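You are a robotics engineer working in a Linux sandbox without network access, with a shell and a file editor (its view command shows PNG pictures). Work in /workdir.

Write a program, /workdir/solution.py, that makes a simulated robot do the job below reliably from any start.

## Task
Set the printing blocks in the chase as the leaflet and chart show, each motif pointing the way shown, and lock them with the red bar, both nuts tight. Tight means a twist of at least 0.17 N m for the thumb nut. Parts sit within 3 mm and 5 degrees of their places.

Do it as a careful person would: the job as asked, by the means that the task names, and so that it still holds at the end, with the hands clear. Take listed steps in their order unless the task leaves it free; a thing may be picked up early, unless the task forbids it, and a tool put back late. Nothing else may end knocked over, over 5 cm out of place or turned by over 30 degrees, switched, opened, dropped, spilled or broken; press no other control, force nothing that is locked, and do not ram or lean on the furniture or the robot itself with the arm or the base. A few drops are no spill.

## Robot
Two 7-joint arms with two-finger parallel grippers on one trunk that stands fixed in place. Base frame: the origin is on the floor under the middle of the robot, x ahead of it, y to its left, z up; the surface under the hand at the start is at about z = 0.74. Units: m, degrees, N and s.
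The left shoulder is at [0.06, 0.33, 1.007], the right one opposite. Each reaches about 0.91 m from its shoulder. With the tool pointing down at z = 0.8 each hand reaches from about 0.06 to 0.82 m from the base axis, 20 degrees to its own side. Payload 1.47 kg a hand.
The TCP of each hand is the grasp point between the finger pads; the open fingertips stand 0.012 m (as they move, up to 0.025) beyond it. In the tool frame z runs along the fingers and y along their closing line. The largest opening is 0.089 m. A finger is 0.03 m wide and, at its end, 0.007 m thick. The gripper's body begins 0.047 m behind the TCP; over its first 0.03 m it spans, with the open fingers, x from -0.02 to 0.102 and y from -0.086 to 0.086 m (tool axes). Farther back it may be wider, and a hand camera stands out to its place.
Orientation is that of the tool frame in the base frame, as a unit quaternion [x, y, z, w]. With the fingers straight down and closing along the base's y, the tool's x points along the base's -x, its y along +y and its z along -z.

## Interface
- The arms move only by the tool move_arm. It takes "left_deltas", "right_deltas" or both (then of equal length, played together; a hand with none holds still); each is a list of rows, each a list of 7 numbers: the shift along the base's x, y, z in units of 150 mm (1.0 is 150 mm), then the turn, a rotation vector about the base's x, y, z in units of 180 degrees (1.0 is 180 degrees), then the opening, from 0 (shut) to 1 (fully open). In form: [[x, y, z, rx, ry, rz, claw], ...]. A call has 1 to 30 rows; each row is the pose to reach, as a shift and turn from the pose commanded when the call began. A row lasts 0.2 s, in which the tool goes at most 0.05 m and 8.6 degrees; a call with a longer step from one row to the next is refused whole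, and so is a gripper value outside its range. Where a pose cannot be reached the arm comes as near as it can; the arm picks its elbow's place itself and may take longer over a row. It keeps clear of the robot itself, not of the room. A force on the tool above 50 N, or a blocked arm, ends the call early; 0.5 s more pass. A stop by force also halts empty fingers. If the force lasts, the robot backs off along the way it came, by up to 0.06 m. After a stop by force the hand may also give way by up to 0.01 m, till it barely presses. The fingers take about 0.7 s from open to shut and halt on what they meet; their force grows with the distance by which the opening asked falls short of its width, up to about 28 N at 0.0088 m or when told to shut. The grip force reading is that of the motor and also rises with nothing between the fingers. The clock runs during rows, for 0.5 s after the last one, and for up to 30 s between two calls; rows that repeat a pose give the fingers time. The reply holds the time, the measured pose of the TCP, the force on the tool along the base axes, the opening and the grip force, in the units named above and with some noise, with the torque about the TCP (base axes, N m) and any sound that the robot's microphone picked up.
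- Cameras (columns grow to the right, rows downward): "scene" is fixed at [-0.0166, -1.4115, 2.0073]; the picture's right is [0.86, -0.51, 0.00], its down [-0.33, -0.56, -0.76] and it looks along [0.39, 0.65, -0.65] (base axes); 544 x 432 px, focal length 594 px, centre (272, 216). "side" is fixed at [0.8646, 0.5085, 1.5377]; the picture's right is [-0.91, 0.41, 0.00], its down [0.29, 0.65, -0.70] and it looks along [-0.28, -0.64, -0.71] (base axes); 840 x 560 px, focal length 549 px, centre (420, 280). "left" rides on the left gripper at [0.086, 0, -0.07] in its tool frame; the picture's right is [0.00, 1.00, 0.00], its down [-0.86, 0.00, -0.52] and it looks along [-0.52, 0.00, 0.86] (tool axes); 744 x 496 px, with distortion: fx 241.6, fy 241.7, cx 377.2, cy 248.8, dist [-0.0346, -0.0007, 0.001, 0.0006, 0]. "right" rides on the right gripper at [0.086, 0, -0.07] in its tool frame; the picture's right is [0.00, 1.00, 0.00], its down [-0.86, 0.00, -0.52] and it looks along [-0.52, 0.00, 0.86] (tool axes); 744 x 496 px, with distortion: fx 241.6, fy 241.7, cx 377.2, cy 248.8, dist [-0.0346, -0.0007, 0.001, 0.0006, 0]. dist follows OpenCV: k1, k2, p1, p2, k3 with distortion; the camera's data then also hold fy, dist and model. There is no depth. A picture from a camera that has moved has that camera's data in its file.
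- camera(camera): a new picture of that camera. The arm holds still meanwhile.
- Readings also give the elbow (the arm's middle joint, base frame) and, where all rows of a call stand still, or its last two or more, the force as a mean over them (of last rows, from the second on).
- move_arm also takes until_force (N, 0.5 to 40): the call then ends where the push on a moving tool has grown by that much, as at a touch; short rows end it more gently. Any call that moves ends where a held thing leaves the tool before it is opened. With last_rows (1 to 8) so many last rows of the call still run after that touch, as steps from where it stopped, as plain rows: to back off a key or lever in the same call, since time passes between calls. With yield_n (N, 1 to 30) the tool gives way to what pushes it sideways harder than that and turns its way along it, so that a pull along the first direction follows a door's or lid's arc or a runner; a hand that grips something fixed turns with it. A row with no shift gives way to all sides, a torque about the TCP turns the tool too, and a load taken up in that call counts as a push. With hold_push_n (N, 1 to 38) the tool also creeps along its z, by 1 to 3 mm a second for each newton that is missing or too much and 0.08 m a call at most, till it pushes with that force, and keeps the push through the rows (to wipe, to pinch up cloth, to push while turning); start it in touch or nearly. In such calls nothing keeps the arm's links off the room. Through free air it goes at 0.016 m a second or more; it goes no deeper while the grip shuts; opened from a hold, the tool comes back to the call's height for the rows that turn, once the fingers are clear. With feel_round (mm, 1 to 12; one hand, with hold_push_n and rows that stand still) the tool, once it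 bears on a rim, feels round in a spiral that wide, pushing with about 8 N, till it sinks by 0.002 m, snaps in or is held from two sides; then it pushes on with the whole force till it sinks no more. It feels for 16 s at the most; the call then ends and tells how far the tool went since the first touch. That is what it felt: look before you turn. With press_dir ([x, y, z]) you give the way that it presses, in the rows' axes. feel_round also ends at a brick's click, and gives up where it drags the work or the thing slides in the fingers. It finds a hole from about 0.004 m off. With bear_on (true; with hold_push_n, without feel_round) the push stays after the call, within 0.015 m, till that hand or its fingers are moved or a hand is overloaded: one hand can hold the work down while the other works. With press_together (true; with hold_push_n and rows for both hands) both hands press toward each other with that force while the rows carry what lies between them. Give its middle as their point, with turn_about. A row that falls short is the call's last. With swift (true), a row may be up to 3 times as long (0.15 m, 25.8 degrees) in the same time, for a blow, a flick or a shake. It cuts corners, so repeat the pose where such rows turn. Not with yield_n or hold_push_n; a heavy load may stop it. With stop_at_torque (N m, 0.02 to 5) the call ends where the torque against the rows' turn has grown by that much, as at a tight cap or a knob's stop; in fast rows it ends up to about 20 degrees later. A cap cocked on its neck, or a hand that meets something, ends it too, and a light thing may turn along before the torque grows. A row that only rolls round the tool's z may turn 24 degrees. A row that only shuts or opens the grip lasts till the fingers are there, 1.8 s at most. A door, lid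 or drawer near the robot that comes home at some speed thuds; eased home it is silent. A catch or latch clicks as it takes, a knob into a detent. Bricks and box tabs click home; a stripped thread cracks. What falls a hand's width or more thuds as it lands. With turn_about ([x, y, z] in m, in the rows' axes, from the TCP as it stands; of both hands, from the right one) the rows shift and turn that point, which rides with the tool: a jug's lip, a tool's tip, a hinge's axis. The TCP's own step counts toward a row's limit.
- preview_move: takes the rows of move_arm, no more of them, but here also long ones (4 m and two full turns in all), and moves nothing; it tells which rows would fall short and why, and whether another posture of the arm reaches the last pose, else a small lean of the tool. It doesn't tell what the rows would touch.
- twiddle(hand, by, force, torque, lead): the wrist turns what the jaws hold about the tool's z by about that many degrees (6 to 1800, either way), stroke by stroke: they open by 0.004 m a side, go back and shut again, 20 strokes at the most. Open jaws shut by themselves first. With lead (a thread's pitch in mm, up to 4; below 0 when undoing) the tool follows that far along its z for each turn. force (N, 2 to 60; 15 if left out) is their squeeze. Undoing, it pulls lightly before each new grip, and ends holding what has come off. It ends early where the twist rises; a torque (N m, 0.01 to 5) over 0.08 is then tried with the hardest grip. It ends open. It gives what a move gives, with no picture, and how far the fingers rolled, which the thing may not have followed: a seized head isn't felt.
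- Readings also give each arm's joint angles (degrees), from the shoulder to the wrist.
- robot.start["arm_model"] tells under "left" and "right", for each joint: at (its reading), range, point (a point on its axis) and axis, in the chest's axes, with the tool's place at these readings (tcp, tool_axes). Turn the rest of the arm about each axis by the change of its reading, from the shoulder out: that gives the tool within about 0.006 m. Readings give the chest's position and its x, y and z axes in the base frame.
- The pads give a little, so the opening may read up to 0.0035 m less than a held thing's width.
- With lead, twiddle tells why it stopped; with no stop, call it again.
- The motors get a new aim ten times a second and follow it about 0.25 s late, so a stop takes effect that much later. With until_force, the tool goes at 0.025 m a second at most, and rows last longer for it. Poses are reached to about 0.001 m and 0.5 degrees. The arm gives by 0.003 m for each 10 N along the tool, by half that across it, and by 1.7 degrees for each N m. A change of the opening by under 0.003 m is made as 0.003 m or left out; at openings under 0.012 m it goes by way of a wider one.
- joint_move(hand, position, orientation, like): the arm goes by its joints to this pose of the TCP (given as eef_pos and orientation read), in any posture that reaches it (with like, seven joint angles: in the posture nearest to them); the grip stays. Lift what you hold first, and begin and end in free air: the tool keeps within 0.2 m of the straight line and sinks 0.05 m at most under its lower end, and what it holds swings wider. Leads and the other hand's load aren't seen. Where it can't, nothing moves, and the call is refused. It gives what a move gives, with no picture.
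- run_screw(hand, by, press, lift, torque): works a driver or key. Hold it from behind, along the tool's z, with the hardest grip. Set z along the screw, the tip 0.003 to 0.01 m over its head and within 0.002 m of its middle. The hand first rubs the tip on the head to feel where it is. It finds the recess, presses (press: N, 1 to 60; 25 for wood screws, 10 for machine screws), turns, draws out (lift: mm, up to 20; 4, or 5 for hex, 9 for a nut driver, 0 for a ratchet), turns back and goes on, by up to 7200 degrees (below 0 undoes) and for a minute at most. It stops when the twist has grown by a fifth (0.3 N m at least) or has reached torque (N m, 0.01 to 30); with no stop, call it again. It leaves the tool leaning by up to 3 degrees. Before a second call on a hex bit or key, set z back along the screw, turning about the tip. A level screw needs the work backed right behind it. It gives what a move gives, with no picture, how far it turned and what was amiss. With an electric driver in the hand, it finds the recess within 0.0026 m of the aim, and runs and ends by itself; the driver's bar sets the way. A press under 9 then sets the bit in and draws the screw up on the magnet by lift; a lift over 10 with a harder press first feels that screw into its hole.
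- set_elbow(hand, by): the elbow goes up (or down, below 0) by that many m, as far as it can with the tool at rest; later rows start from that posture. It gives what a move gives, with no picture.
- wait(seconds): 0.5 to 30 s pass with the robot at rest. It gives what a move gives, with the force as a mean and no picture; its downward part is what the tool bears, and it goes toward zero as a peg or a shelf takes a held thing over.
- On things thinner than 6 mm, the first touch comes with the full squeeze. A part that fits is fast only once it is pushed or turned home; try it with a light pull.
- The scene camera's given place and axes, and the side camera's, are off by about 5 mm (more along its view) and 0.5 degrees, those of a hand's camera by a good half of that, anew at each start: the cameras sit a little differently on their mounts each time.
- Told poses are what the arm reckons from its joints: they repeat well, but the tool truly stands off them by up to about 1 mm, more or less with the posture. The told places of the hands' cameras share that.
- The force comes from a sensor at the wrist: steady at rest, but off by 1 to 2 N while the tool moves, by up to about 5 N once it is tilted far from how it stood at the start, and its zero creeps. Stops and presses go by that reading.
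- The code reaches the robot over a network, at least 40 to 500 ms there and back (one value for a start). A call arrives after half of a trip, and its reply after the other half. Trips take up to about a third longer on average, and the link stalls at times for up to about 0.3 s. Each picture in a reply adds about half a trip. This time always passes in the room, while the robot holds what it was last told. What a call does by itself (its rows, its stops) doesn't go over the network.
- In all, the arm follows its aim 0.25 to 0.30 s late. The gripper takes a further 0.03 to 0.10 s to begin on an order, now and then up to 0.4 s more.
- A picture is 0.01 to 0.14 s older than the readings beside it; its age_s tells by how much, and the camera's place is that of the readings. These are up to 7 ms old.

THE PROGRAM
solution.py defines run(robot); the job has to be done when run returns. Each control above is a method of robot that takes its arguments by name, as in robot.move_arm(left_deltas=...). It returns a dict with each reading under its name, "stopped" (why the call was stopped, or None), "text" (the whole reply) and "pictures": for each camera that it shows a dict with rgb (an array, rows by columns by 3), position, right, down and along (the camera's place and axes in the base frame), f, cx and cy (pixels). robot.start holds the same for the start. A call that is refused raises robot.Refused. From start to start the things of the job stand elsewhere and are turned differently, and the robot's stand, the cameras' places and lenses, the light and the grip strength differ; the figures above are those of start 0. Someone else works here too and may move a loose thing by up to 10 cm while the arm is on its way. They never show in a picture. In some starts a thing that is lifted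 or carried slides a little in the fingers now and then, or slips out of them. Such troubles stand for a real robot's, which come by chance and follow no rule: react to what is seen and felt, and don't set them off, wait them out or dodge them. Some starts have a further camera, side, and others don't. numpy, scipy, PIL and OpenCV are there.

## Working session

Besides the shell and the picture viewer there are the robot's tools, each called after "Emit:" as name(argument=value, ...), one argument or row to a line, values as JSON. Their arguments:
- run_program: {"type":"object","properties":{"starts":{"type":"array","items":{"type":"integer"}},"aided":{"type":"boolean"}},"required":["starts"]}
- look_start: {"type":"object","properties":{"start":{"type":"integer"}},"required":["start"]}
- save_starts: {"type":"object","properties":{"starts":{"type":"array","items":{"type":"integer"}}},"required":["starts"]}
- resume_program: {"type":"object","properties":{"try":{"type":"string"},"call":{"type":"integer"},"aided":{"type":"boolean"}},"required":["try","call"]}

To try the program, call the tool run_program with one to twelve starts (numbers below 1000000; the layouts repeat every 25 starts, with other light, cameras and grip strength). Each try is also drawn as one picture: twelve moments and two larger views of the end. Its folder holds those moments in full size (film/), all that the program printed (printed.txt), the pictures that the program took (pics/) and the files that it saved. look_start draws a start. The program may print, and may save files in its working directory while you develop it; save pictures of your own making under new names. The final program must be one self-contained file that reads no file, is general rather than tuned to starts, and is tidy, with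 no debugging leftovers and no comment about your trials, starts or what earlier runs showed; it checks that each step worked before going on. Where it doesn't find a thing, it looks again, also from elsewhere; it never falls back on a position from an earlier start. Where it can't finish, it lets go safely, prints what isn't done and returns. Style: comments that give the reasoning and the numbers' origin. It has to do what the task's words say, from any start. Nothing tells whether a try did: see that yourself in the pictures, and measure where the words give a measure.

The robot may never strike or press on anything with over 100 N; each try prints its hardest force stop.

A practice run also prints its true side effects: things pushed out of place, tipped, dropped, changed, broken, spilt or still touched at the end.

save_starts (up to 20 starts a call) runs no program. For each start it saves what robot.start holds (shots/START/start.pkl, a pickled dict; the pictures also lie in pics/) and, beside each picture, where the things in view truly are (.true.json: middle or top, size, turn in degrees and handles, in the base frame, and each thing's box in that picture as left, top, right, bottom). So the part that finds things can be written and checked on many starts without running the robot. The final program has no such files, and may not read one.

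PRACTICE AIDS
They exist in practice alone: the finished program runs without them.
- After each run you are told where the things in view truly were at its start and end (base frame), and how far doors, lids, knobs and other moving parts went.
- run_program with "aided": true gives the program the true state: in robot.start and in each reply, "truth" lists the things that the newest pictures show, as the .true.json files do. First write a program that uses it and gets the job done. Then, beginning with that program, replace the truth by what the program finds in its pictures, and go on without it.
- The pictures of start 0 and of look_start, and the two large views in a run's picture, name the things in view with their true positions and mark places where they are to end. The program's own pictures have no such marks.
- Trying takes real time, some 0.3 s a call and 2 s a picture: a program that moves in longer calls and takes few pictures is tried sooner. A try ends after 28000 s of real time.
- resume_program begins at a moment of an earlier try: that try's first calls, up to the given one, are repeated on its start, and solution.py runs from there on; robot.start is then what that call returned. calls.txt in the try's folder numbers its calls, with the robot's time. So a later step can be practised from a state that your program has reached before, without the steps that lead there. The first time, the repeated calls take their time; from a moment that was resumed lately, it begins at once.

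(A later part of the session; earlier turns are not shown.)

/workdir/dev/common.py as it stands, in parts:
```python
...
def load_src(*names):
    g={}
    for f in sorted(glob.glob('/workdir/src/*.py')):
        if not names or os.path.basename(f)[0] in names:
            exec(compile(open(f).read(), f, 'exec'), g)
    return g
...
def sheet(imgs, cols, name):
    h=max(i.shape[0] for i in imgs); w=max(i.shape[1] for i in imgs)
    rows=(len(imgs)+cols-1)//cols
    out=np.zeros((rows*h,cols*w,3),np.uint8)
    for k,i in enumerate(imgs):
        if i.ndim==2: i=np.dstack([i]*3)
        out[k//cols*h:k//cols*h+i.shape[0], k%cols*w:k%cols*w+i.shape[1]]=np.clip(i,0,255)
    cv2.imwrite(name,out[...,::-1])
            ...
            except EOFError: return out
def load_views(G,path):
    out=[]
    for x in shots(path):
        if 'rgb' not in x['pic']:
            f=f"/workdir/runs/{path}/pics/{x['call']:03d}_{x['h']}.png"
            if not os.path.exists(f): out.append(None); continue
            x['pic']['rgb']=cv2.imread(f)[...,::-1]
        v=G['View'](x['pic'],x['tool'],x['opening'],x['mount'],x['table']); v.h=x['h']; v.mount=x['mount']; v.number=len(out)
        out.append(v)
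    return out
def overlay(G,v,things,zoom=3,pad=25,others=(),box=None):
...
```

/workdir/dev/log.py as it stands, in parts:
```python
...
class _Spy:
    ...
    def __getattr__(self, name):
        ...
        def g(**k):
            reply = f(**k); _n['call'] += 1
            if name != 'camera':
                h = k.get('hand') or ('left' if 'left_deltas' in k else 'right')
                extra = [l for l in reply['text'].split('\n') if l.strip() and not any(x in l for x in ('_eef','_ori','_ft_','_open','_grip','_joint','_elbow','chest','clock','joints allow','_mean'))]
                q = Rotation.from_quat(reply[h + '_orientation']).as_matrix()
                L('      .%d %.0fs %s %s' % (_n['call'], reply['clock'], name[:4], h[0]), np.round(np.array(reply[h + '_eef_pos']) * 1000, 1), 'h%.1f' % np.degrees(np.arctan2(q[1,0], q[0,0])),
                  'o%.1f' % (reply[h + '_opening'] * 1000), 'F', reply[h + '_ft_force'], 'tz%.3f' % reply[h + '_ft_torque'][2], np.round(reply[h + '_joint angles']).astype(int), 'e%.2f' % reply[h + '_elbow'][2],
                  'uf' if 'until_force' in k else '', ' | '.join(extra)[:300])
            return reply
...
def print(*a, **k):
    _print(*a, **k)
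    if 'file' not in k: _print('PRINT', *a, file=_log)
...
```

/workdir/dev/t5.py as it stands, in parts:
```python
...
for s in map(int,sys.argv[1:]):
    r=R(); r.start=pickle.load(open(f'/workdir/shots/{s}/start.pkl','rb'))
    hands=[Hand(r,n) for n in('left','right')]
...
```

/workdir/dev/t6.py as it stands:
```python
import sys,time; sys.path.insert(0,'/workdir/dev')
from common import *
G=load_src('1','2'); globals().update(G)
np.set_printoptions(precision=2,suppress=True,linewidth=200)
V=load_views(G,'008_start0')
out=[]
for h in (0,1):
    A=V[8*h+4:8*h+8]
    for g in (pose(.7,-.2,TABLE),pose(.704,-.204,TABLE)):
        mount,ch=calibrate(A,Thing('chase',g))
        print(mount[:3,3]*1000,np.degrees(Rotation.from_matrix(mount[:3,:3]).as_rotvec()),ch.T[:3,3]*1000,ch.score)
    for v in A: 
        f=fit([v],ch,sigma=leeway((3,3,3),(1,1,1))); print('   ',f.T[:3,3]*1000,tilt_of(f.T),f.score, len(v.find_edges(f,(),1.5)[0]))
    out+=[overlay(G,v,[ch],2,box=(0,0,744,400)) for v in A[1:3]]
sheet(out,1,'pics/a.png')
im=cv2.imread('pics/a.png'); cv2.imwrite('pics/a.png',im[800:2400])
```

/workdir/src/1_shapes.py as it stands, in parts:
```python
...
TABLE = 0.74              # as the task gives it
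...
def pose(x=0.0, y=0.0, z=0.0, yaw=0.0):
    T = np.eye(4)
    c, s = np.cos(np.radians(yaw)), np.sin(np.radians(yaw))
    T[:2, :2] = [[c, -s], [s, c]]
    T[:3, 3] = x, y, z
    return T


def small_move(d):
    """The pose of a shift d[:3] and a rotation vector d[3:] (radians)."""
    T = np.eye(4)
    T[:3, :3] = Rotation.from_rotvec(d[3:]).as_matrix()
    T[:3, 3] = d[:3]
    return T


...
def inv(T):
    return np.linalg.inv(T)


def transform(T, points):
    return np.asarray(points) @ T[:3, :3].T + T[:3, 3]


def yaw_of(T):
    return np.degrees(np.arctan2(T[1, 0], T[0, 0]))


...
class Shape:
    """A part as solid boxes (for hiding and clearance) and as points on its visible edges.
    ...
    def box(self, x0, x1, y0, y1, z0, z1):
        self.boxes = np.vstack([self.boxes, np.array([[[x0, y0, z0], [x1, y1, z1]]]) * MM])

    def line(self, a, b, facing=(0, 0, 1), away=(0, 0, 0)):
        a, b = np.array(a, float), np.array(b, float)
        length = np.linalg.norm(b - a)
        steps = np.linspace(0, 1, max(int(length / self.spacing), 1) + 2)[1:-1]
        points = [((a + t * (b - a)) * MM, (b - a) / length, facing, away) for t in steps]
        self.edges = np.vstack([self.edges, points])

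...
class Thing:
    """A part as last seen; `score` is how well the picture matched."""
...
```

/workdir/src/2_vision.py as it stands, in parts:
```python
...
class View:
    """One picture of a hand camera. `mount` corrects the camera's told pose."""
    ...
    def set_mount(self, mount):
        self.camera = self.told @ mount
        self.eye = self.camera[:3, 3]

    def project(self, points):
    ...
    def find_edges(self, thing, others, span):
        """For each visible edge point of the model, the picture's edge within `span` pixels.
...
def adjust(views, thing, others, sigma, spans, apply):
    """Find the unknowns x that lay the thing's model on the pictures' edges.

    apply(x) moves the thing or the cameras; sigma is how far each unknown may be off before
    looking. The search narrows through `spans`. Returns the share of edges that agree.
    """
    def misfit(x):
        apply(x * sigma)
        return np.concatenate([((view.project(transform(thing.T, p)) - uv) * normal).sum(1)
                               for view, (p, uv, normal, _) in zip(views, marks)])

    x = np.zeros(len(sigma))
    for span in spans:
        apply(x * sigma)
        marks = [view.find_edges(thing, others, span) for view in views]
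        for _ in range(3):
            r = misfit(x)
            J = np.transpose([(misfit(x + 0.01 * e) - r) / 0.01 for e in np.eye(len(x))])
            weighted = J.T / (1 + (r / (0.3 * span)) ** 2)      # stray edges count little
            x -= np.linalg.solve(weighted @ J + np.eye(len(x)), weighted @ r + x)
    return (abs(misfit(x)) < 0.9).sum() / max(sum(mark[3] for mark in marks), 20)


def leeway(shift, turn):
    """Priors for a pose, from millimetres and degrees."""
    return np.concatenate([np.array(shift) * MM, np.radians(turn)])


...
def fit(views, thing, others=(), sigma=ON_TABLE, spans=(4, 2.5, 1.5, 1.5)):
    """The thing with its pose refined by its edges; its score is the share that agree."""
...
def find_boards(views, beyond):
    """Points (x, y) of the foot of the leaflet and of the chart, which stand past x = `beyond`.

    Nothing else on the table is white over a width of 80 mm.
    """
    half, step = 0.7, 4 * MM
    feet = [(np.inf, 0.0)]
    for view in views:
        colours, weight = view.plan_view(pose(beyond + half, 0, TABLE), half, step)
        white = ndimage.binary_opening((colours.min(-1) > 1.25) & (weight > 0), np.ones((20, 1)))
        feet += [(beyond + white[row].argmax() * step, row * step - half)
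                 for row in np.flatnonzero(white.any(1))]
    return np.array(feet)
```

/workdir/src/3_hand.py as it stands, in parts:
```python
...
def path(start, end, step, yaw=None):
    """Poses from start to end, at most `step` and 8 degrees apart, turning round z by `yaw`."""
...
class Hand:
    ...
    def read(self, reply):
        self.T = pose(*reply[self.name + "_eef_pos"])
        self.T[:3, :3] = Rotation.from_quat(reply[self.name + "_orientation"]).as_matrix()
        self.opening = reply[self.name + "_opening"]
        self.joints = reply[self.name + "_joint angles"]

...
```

View /workdir/pics/a.png

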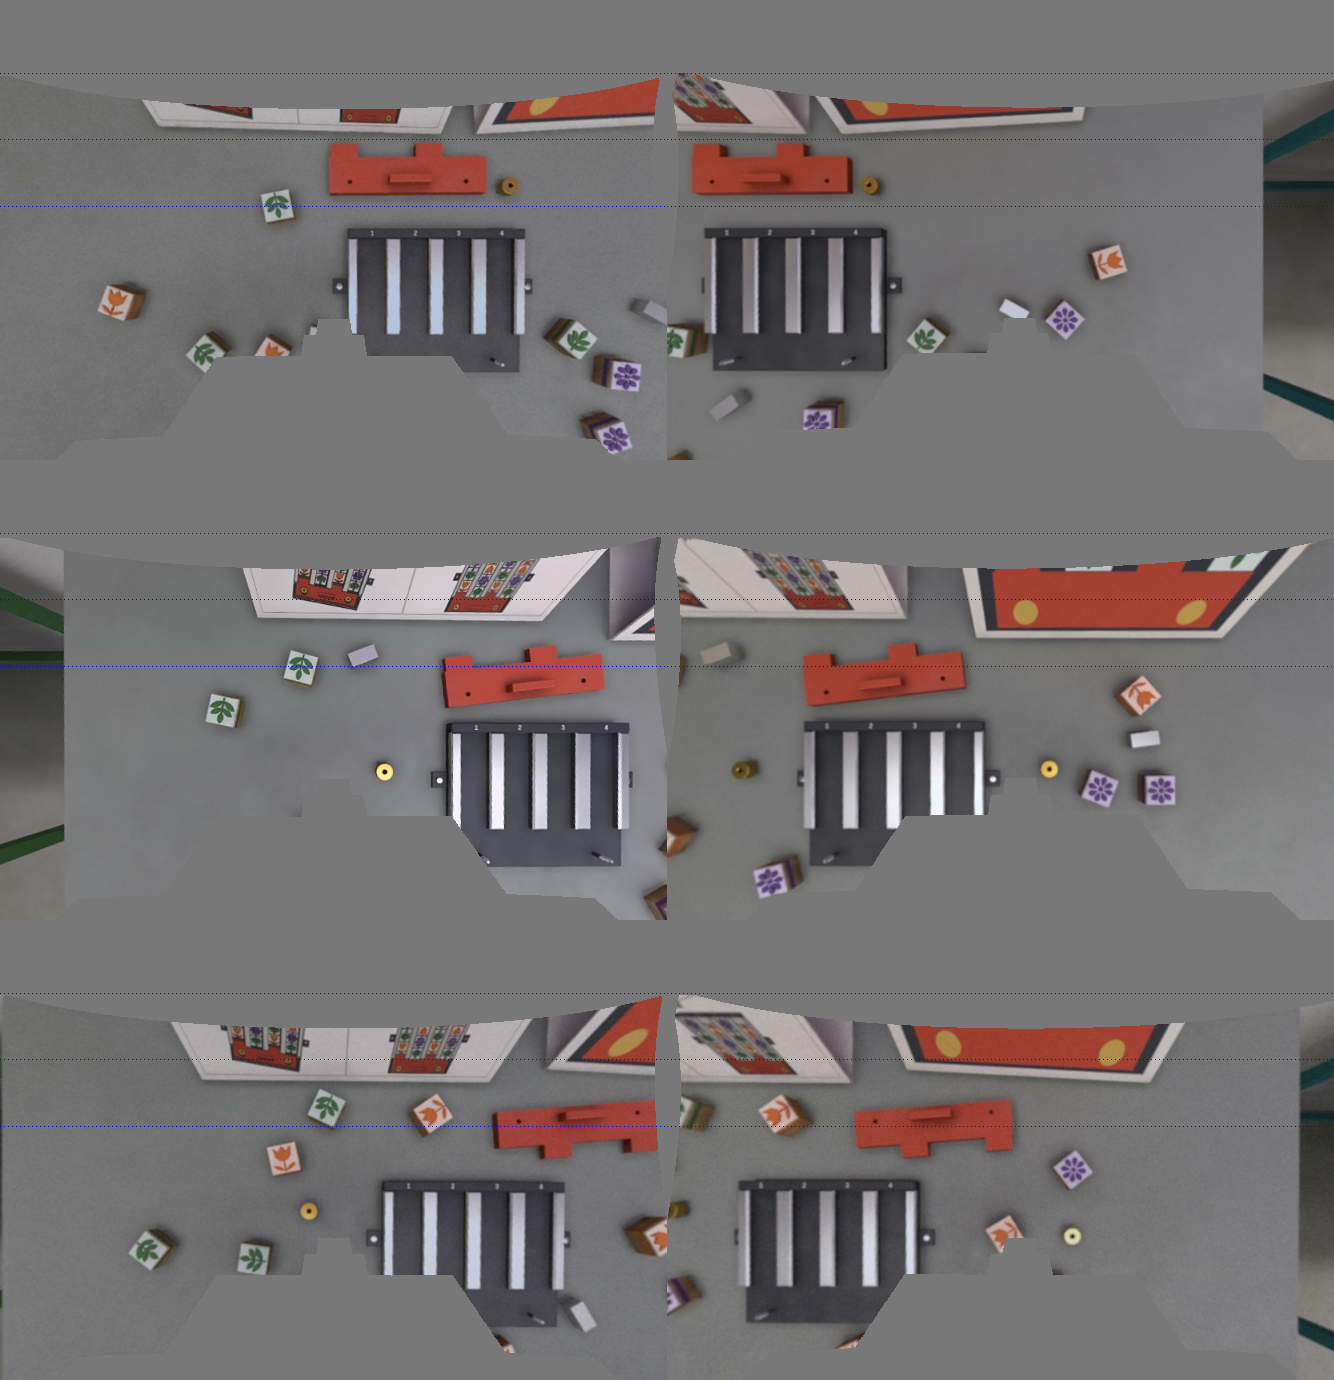

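```bash
cd /workdir && ls runs/008_start0/pics/*.png | head -14 | xargs -n1 basename | tr '\n' ' '; grep shot runs/008_start0/log.txt | head -10 | tr -d '\n'; ls runs/008_start0/pics/*.png | tail -3; grep shot runs/008_start0/log.txt | tail -3
```

```text
000_left.png 000_right.png 000_scene.png 000_side.png 007_left.png 010_left.png 012_left.png 015_left.png 017_left.png 020_left.png 022_left.png 025_left.png 030_right.png 033_right.png       [shot 0 left call 5 ]      [shot 1 left call 7 ]      [shot 2 left call 9 ]      [shot 3 left call 11 ]      [shot 4 left call 13 ]      [shot 5 left call 15 ]      [shot 6 left call 17 ]      [shot 7 left call 19 ]      [shot 8 right call 23 ]      [shot 9 right call 25 ]runs/008_start0/pics/443_right.png
runs/008_start0/pics/445_right.png
runs/008_start0/pics/447_right.png
      [shot 153 right call 396 ]
      [shot 154 right call 398 ]
      [shot 155 right call 400 ]
```

```bash
cd /workdir && python - <<'EOF'
s=open('dev/common.py').read()
s=s.replace('''            f=f"/workdir/runs/{path}/pics/{x['call']:03d}_{x['h']}.png"
            if not os.path.exists(f): out.append(None); continue
''','''            f=files[len(out)]; assert x['h'] in f
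''').replace('''def load_views(G,path):
    out=[]
''','''def load_views(G,path):
    out=[]
    files=sorted((f for f in glob.glob(f'/workdir/runs/{path}/pics/*.png') if '/000_' not in f),key=lambda f:int(os.path.basename(f).split('_')[0]))
''')
open('dev/common.py','w').write(s)
EOF
mkdir -p backup && cp -r src backup/src_001; python dev/t6.py
```

```text
[3.67 3.07 3.12] [-0.15 -0.23 -0.16] [ 700.36 -199.13  740.  ] 0.8525784753363229
[3.68 3.07 3.12] [-0.15 -0.24 -0.15] [ 700.35 -199.15  740.  ] 0.8525784753363229
    [ 700.35 -199.27  739.86] 0.06738929104315293 0.8893360160965795 443
    [ 700.58 -199.18  740.03] 0.08347436226766551 0.8355855855855856 393
    [ 700.3  -199.12  739.82] 0.09496001776388488 0.8919491525423728 434
    [ 700.46 -199.28  739.96] 0.13073943701348828 0.7804878048780488 316
[ 3.17  3.64 -3.02] [-0.09 -0.01 -0.05] [ 699.17 -198.5   740.  ] 0.8182604932929468
[ 3.18  3.64 -3.02] [-0.09 -0.01 -0.04] [ 699.17 -198.51  740.  ] 0.8182604932929468
    [ 699.75 -198.45  740.34] 0.4441165067765469 0.8740740740740741 490
    [ 699.08 -198.39  740.27] 0.3089899736670805 0.872822299651568 519
    [ 698.99 -198.52  739.96] 0.1372750185504056 0.8341158059467919 574
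    [ 699.15 -198.58  739.19] 0.21091648313754535 0.8709090909090909 485
```

View /workdir/pics/a.png

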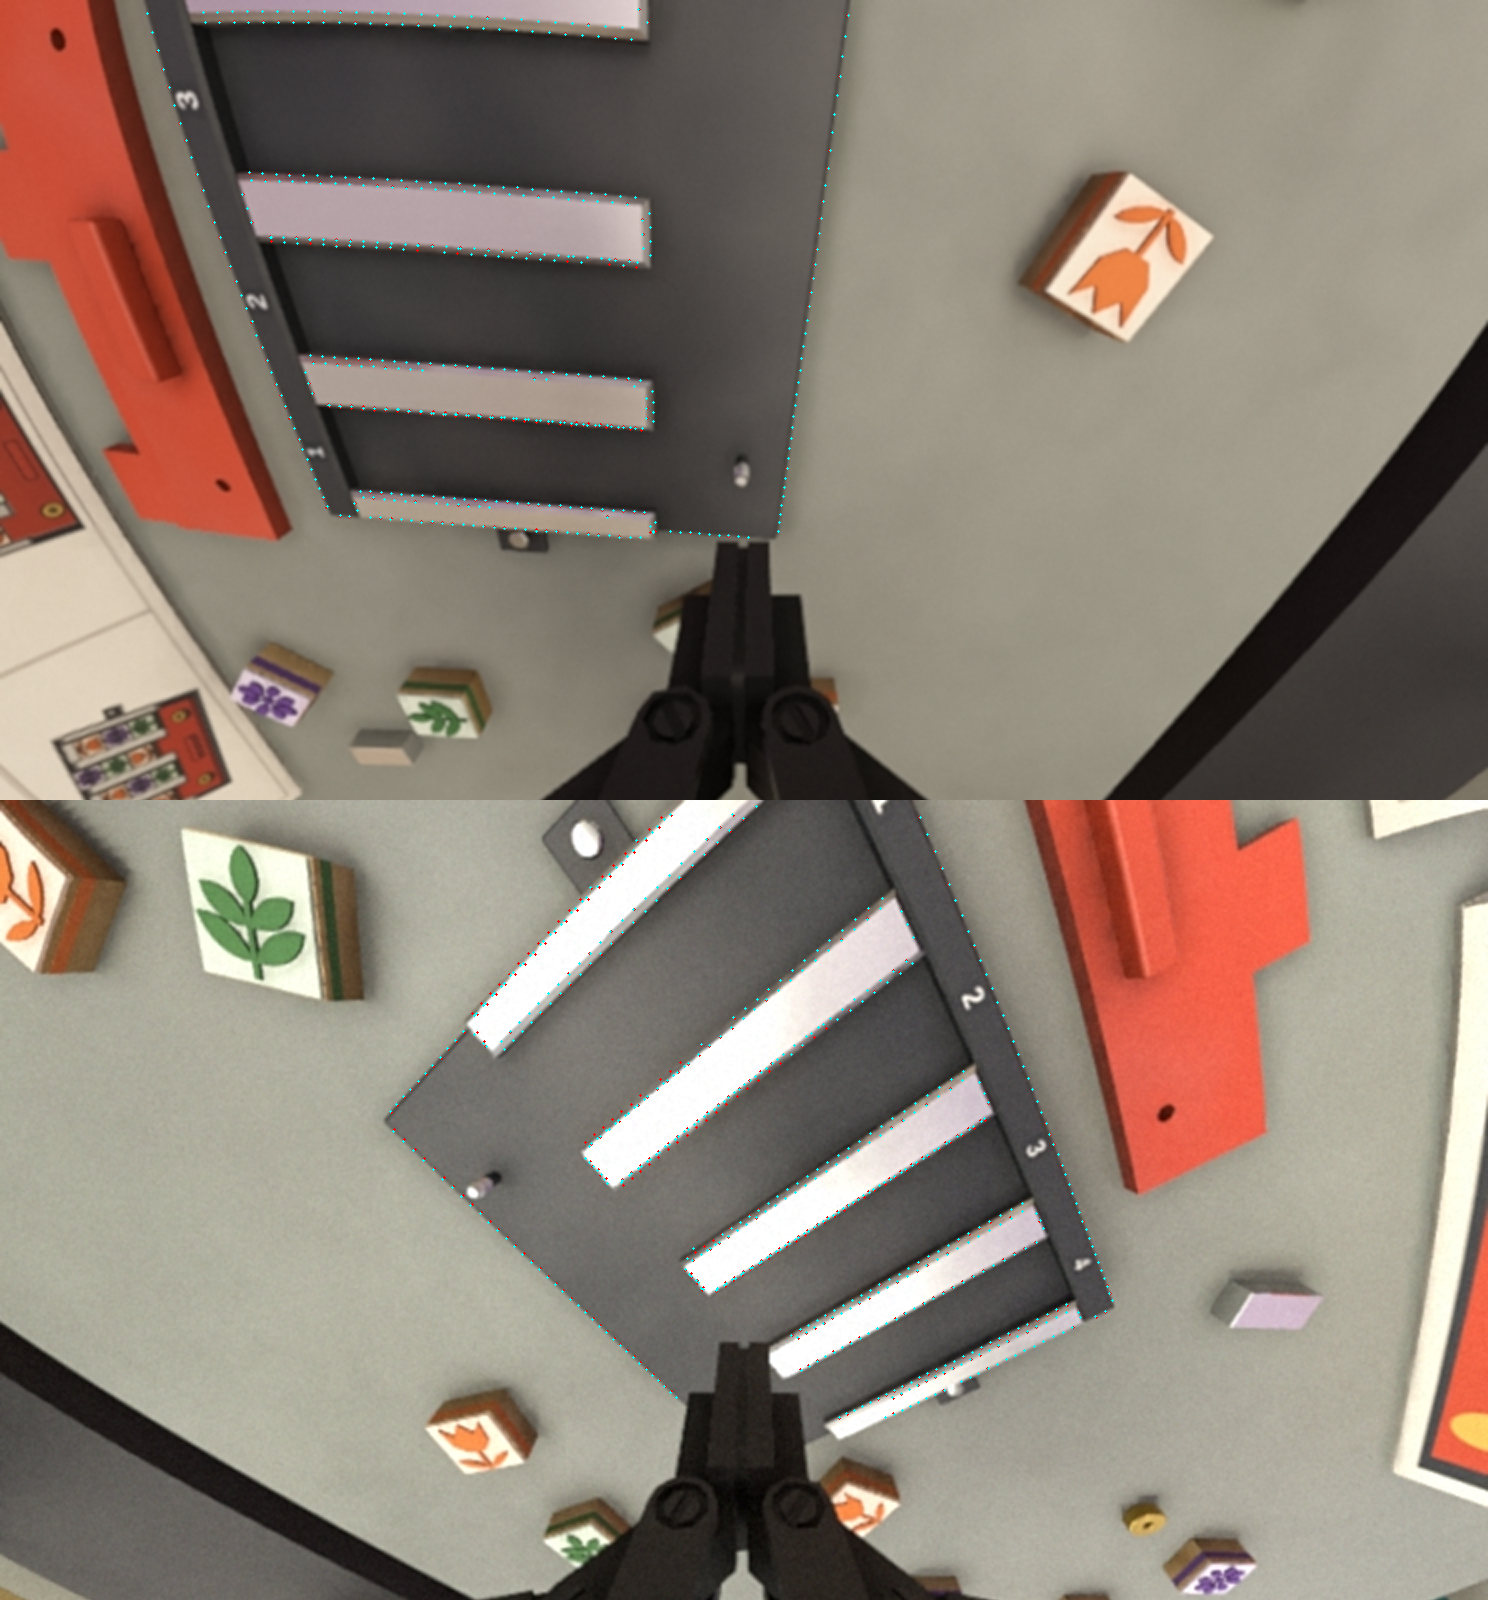

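```bash
cd /workdir && cat > dev/t7.py <<'EOF'
import sys,time,re; sys.path.insert(0,'/workdir/dev')
from common import *
G=load_src('1','2'); globals().update(G)
np.set_printoptions(precision=1,suppress=True,linewidth=200)
run=sys.argv[1]
V=load_views(G,run)
J={}; last=''
for l in open(f'runs/{run}/log.txt'):
    m=re.search(r'tz\S+ (\[.*?\])',l)
    if m: last=m.group(1)
    m=re.search(r'\[shot (\d+)',l)
    if m: J[int(m.group(1))]=last
M={v.h:v.mount for v in V}
ch=Thing('chase',pose(.7,-.2,TABLE))
for h in('left','right'):
  for v in V[:48]:
    if v.h!=h: continue
    v.set_mount(M[h])
    f=fit([v],ch,sigma=leeway((3,3,3),(.0,.0,1)),spans=(6,4,2.5,1.5,1.5)); n=len(v.find_edges(f,(),1.5)[0])
    g=fit([v],ch,sigma=leeway((3,3,3),(1,1,1)),spans=(6,4,2.5,1.5,1.5))
    mid=pose(-.08,0,.012)
    if n>250: print(v.number,h[0],(v.tool[:3,3]*1000).round(),round(yaw_of(v.tool)),J[v.number],((f.T@mid)[:3,3]-(ch.T@mid)[:3,3])*1000,'%.2f %.2f'%(yaw_of(f.T),f.score),'|',((g.T@mid)[:3,3]-(ch.T@mid)[:3,3])*1000,'%.2f %.2f %.2f'%(*np.degrees(Rotation.from_matrix(g.T[:3,:3]).as_rotvec()[:2]),g.score))
EOF
python dev/t7.py 008_start0
```

```text
2 l [620. 100. 940.] 0 [ 21  14   4 113 -20  32  40] [2.  0.7 1.9] 0.28 0.93 | [2.  0.3 1.4] -0.14 0.02 0.92
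3 l [370. 101. 940.] 0 [ 31 -27  12 154 -19  35  56] [1.4 1.8 1.7] 0.35 0.87 | [1.6 1.3 1.2] -0.10 0.02 0.87
4 l [ 520. -129.  870.] 75 [ 34  42  16  74 -12  65 126] [ 0.3  0.5 -0.1] 0.20 0.89 | [ 0.4  0.5 -0.1] -0.05 0.05 0.89
5 l [ 520. -128.  870.] -5 [ 26  44  28  74 -20  66  51] [0.6 0.5 0.1] 0.22 0.83 | [0.6 0.5 0.1] -0.08 0.02 0.84
6 l [ 520. -128.  870.] -85 [ 19  48  41  74 -31  69 -24] [ 0.3  0.5 -0.1] 0.26 0.90 | [ 0.3  0.5 -0.1] -0.03 0.09 0.89
7 l [ 520. -129.  870.] -165 [ 12  54  54  73 -43  74 -99] [0.4 0.4 0.1] 0.25 0.78 | [ 0.5  0.5 -0.1] -0.14 -0.02 0.78
23 l [620. 100. 940.] 0 [ 42  14 -19 113 -11  31  33] [2.1 0.5 1.6] 0.30 0.90 | [ 2.  -0.1  0.9] -0.21 -0.02 0.91
24 l [370. 100. 940.] 0 [ 51 -26  -8 153 -33  39  66] [1.3 1.9 1.7] 0.30 0.90 | [1.6 1.4 1.2] -0.10 0.02 0.89
30 l [625.  25. 813.] 0 [ 55  51 -40  79  34  62  10] [-0.2 -0.2 -0.1] 0.40 0.88 | [-0.2 -0.5 -0.1] -0.27 -0.22 0.90
42 l [620. 100. 940.] 0 [ 142  -39 -104  108  -66   55   65] [1.9 0.8 2. ] 0.27 0.89 | [1.8 0.2 1.4] -0.19 0.01 0.89
43 l [370. 100. 940.] 0 [100 -42 -50 149 -62  61  87] [1.2 1.6 1.8] 0.28 0.88 | [1.6 1.  1.2] -0.13 0.02 0.87
46 l [700. 260. 940.] 0 [126 -67 -88 100 -85  71  49] [3.  0.9 2.2] 0.19 0.81 | [ 1.1 -2.7  0.1] -0.50 -0.19 0.85
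47 l [480. 250. 940.] 0 [ 93 -68 -66 144 -80  74  65] [1.9 0.3 1. ] 0.27 0.85 | [1.9 0.  1. ] -0.19 0.06 0.85
8 r [ 370. -420.  940.] 0 [  9 -54 -33 167 -30  40   2] [0.5 0.4 3.9] 0.12 0.83 | [0.4 0.1 4.2] -0.09 -0.22 0.84
9 r [ 620. -401.  940.] 0 [ 41   8 -49 124  20  27 -23] [0.8 0.8 3.1] -0.04 0.87 | [0.8 0.9 2.9] 0.08 -0.13 0.87
10 r [ 620. -100.  940.] 0 [ 69  19 -48 113   7  31  21] [-0.1  1.6  1.3] -0.16 0.79 | [0.1 1.4 0.5] -0.33 -0.01 0.80
11 r [ 370. -100.  940.] 0 [ 83 -32 -37 151 -51  50  80] [-0.7  1.7  1.3] -0.14 0.80 | [-0.7  1.7  1.4] 0.05 0.00 0.80
12 r [ 592. -196.  870.] 134 [134 -57 -99 102 -59  76 -84] [-0.3  1.7  1. ] -0.08 0.88 | [-0.2  1.6  0.9] 0.23 0.37 0.87
13 r [ 592. -196.  870.] 54 [ 137  -47 -108  103  -48   68   -9] [-0.9  1.8  0.3] -0.14 0.88 | [-0.9  1.7  0.4] 0.28 0.12 0.87
14 r [ 592. -196.  870.] -26 [ 143  -37 -119  104  -37   62   64] [-1.   1.6 -0.1] -0.07 0.82 | [-1.   1.6 -0.1] 0.13 -0.04 0.83
15 r [ 592. -196.  870.] -106 [ 153  -29 -133  105  -25   57  136] [-1.   1.5 -0.5] -0.07 0.88 | [-0.8  1.6 -0.5] -0.04 0.21 0.87
17 r [ 673. -169.  821.] 90 [ -8  44  30  84 -20  56 -66] [0.5 0.5 2.9] -0.12 0.87 | [0.4 0.5 2.9] 0.07 -0.05 0.87
18 r [ 674. -168.  824.] 90 [-10  44  31  84 -18  56 -67] [0.8 0.6 2.6] -0.10 0.89 | [0.8 0.6 2.6] 0.09 -0.10 0.89
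19 r [ 662. -168.  831.] 0 [  5  38  13  87 -10  56  20] [1.2 1.2 2.5] -0.14 0.86 | [1.4 1.1 2.3] 0.03 -0.33 0.86
25 r [ 370. -420.  940.] 0 [ -8 -48 -14 168  -3  35 -17] [ 0.6 -0.2  3. ] 0.03 0.83 | [ 0.4 -0.5  3.6] -0.12 -0.22 0.83
26 r [ 620. -400.  940.] 0 [  5   6 -13 124  11  26 -16] [1.2 0.7 3.2] -0.02 0.86 | [1.1 0.7 3.2] 0.01 -0.19 0.86
27 r [ 620. -100.  940.] 0 [ 28  14  -4 113 -17  32  37] [0.5 1.4 1.9] -0.15 0.78 | [0.6 1.4 1.6] -0.19 -0.06 0.79
28 r [ 370. -100.  940.] 0 [ 37 -26   6 153 -24  37  60] [0.  0.6 2.1] -0.11 0.81 | [0.1 0.6 2. ] -0.07 -0.15 0.81
31 r [625.  25. 813.] 0 [ 42  50 -15  70  13  61  26] [-0.2  0.5  2.1] -0.45 0.87 | [-0.   1.2  2.5] 0.22 -0.06 0.87
32 r [ 674. -292.  821.] 90 [  7  37  -5  90   3  53 -89] [1.1 0.3 2.5] -0.16 0.84 | [1.1 0.3 2.6] 0.12 -0.03 0.84
33 r [ 674. -292.  823.] 90 [  5  36  -3  90   6  53 -91] [1.  0.4 2.4] -0.13 0.86 | [0.9 0.4 2.4] 0.02 -0.01 0.86
34 r [ 662. -292.  830.] 0 [ 20  36 -20  93  14  54  -5] [1.3 0.6 2.8] 0.03 0.84 | [1.4 0.7 2.7] 0.04 -0.15 0.84
35 r [ 663. -293.  830.] 0 [ 19  36 -19  93  14  54  -5] [1.5 0.9 2.7] -0.01 0.83 | [1.6 1.  2.6] 0.03 -0.17 0.84
36 r [ 370. -420.  940.] 0 [  4 -52 -28 167 -23  38  -3] [0.4 0.2 3.6] 0.12 0.83 | [0.4 0.  3.9] -0.07 -0.18 0.82
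37 r [ 621. -400.  940.] 0 [ 30   7 -38 124  16  26 -20] [1.1 0.9 3. ] -0.05 0.84 | [1.  0.8 3.1] 0.03 -0.19 0.84
38 r [ 620. -100.  940.] 0 [ 55  16 -32 113  -4  31  28] [0.2 1.6 1.3] -0.16 0.76 | [0.2 1.6 1.1] -0.10 -0.08 0.76
39 r [ 370. -100.  940.] 0 [ 66 -28 -22 152 -42  43  73] [-0.4  1.3  1.7] -0.13 0.76 | [-0.4  1.4  1.9] 0.08 -0.13 0.77
```

```bash
cd /workdir && cat > dev/t8.py <<'EOF'
import sys,time,re; sys.path.insert(0,'/workdir/dev')
from common import *
G=load_src('1','2'); globals().update(G)
V=load_views(G,'008_start0')
def up(a,z): return cv2.resize(np.clip((a/255)**.5*255,0,255).astype(np.uint8),None,fx=z,fy=z,interpolation=cv2.INTER_CUBIC)
a=cv2.imread('shots/3/pics/000_left.png')[...,::-1].astype(float)
sheet([up(a[260:460,180:570],3.6),up(V[0].rgb[250:450,180:570],3.6)],1,'pics/a.png')
EOF
python dev/t8.py
```

```text
(no output)
```

View /workdir/pics/a.png

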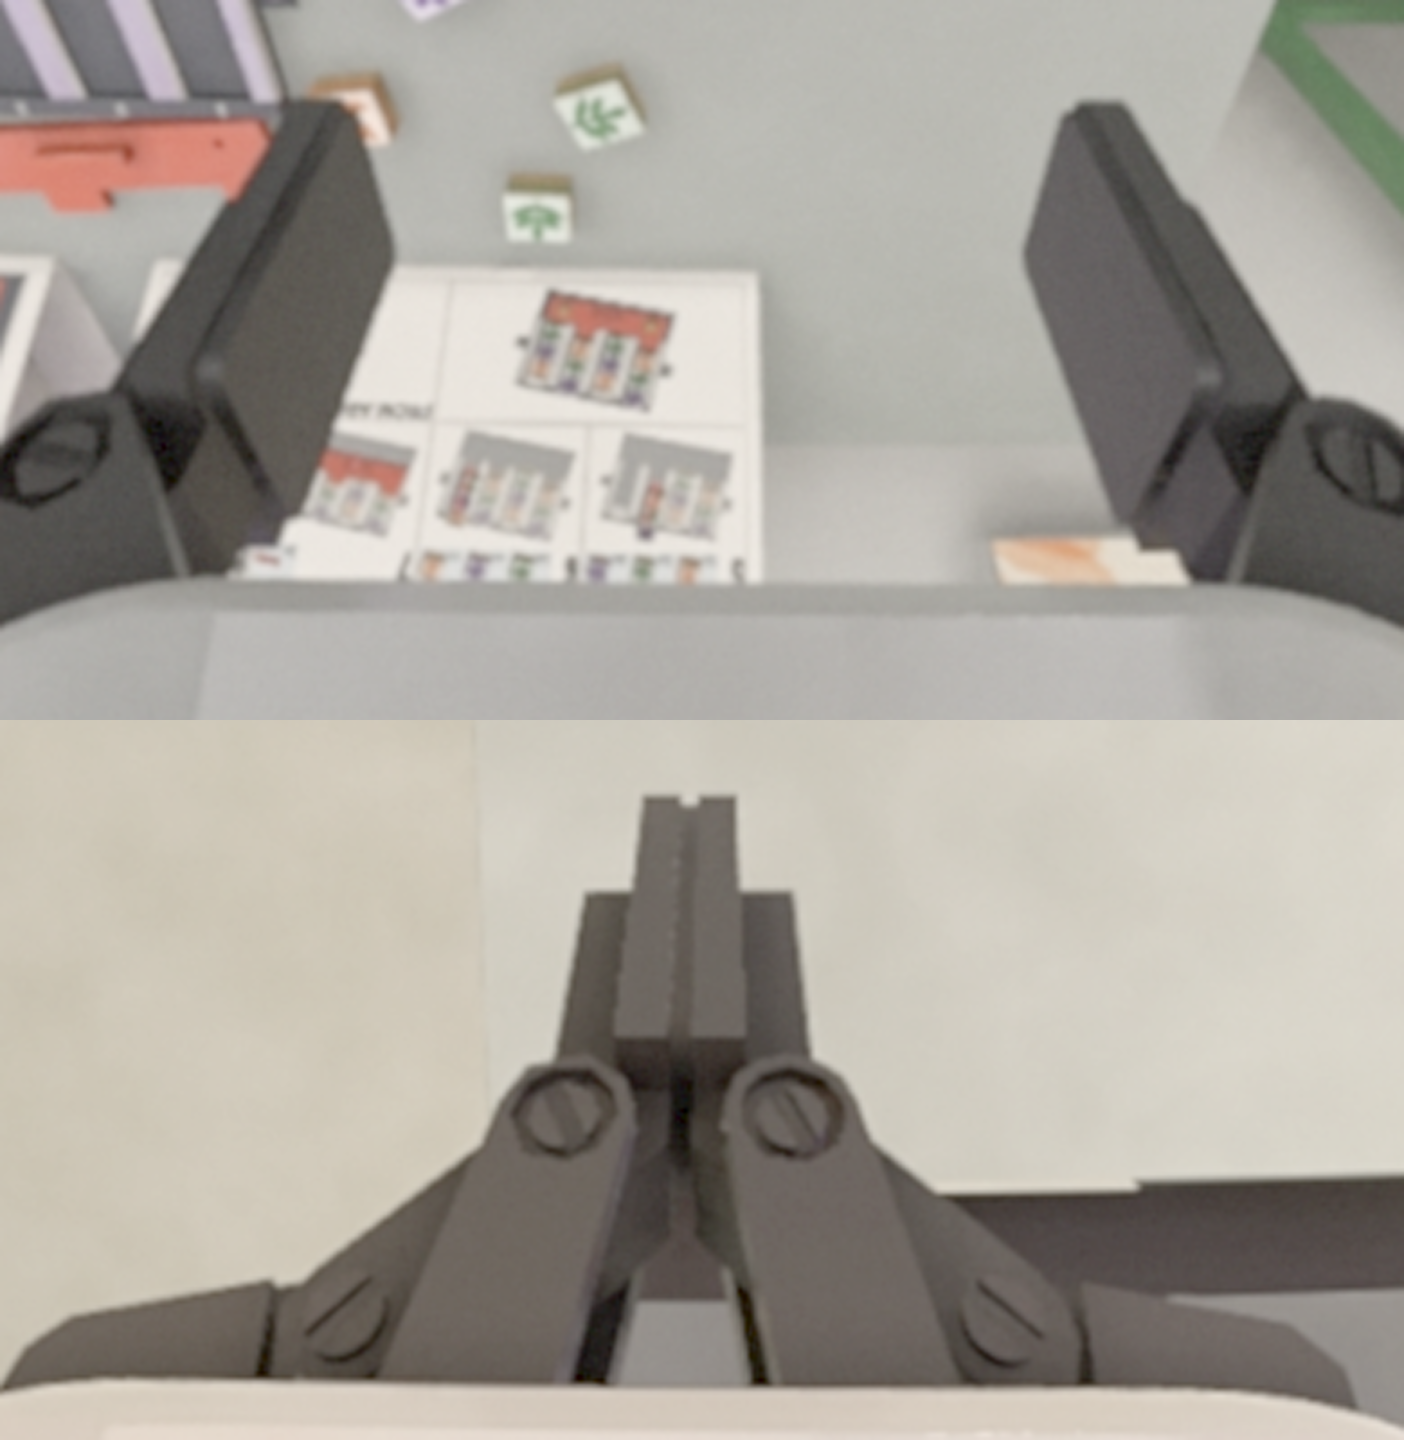

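```bash
cd /workdir && cat > dev/t9.py <<'EOF'
import sys,time,re; sys.path.insert(0,'/workdir/dev')
from common import *
G=load_src('1','2'); globals().update(G)
np.set_printoptions(precision=2,suppress=True,linewidth=200)
def fingers(g):
    tip,pad_z,pad_x,thick,front=g
    s=Shape(0,360,1); s.box(0,1,0,1,-200,-199)
    for k in(-1,1):
        out=(.5,0,-.5)
        s.line((front,k*(44.4+2),tip),(front,k*(44.4+5.5),tip),(1,0,0))
        s.line((front,k*(44.4+thick),tip-9),(front,k*(44.4+thick),tip-1),(1,0,0))
        s.line((-12,k*44.4,pad_z),(11,k*44.4,pad_z),(0,-k,0))
        s.line((pad_x,k*44.4,-14),(pad_x,k*44.4,9),(0,-k,0))
    return s
V=[]
for s in range(25):
    d=pickle.load(open(f'shots/{s}/start.pkl','rb'))
    for n in('left','right'):
        T=pose(*d[n+'_eef_pos']); T[:3,:3]=Rotation.from_quat(d[n+'_orientation']).as_matrix()
        v=View(d['pictures'][n],T,.0888,np.eye(4)); v.clear[:]=1; v.s=(s,n,d[n+'_opening']); V.append(v)
def cal(v,g,spans=(16,10,6,3,2,1.5,1.5)):
    th=Thing('nut',v.tool); th.shape=fingers(g); mount=np.eye(4)
    def apply(x): mount[:]=small_move(x); v.set_mount(mount)
    sc=adjust([v],th,(),leeway((3,3,3),(.2,.2,.2)),spans,apply)
    return mount,sc,th
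from scipy.optimize import least_squares
g=np.array([12,11,-14,6.4,15.])
for it in range(3):
    R=[cal(v,g) for v in V]
    M=np.array([[*(inv(v.tool)@v.told)[:3,:3]@m[:3,3]*1000,*np.degrees(Rotation.from_matrix(m[:3,:3]).as_rotvec()),sc] for v,(m,sc,th) in zip(V,R)])
    ok=M[:,6]>.75
    print(g,ok.sum(),'mean',M[ok].mean(0),'sd',M[ok].std(0))
    res={k:[] for k in range(4)}
    for v,(m,sc,th),o in zip(V,R,ok):
        if not o: continue
        p,uv,n,_=v.find_edges(th,(),1.5)
        out=np.sign(((v.project(transform(th.T,p))-v.project(transform(th.T,np.column_stack([0*p[:,0]+.004,np.sign(p[:,1])*.047,0*p[:,0]]))))*n).sum(1))
        r=((uv-v.project(transform(th.T,p)))*n).sum(1)*out
        grp=np.where(abs(p[:,2]*1000-g[0])<.01,0,np.where(abs(abs(p[:,1])*1000-44.4-g[3])<.01,1,np.where(abs(p[:,2]*1000-g[1])<.01,2,3)))
        for k in range(4): res[k]+=list(r[grp==k])
    e=np.array([np.median(res[k]) for k in range(4)]); print('  outward residual px',e,[round(np.std(res[k]),2) for k in range(4)])
    g[3]+=e[1]*.45; g[1]+=(e[2]-e[0])*.5; g[2]-=(e[3])*.7
for v,m in zip(V,M):
    if v.s[0] in(0,6,15,16,18) or m[6]<.75: print(v.s,(R[V.index(v)][0][:3,3]*1000),m[3:])
sheet([overlay(G,V[k],[R[k][2]],3,box=(210,270,540,420)) for k in (0,7,12,33)],1,'pics/a.png')
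EOF
python dev/t9.py
```

```text
[ 12.   11.  -14.    6.4  15. ] 50 mean [-0.67  0.96 -0.14 -0.    0.02 -0.01  0.83] sd [2.18 1.74 2.76 0.02 0.05 0.13 0.02]
  outward residual px [-0.76  1.14  0.04 -0.06] [np.float64(0.31), np.float64(0.54), np.float64(0.15), np.float64(0.15)]
[ 12.    11.4  -13.96   6.91  15.  ] 50 mean [-0.68  0.96  0.25 -0.    0.02 -0.02  0.85] sd [2.18 1.74 2.76 0.02 0.05 0.13 0.01]
  outward residual px [-0.2   1.45  0.02 -0.02] [np.float64(0.26), np.float64(0.27), np.float64(0.15), np.float64(0.15)]
[ 12.    11.51 -13.95   7.56  15.  ] 49 mean [-0.66  0.95  0.34 -0.02  0.02 -0.02  0.98] sd [2.14 1.76 2.77 0.02 0.05 0.14 0.02]
  outward residual px [-0.19  0.4   0.02  0.07] [np.float64(0.21), np.float64(0.28), np.float64(0.14), np.float64(0.15)]
(0, 'left', 0.0888) [3.31 2.42 3.6 ] [-0.05 -0.   -0.01  0.99]
(0, 'right', 0.0888) [ 2.86  2.01 -1.34] [-0.04  0.06 -0.01  1.  ]
(6, 'left', 0.0887) [ 1.23 -1.31 -2.91] [-0.03  0.04  0.07  0.99]
(6, 'right', 0.0887) [-0.25  1.09 -3.28] [-0.03 -0.03 -0.08  0.99]
(13, 'left', 0.0888) [-0.1   1.19  1.72] [-0.01  0.07  0.18  0.46]
(15, 'left', 0.0888) [ 1.92 -1.08 -0.33] [-0.01  0.04  0.09  0.99]
(15, 'right', 0.0888) [-2.63  0.24  3.55] [-0.02 -0.06  0.01  0.97]
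(16, 'left', 0.0888) [ 1.99 -0.46  0.36] [-0.03  0.05  0.02  0.95]
(16, 'right', 0.0888) [-0.2   2.62  2.9 ] [-0.03  0.01  0.01  1.  ]
(18, 'left', 0.0888) [0.37 0.69 1.1 ] [-0.03 -0.1  -0.38  1.  ]
(18, 'right', 0.0888) [-0.79  1.98 -1.46] [-0.02 -0.04 -0.12  1.  ]
```

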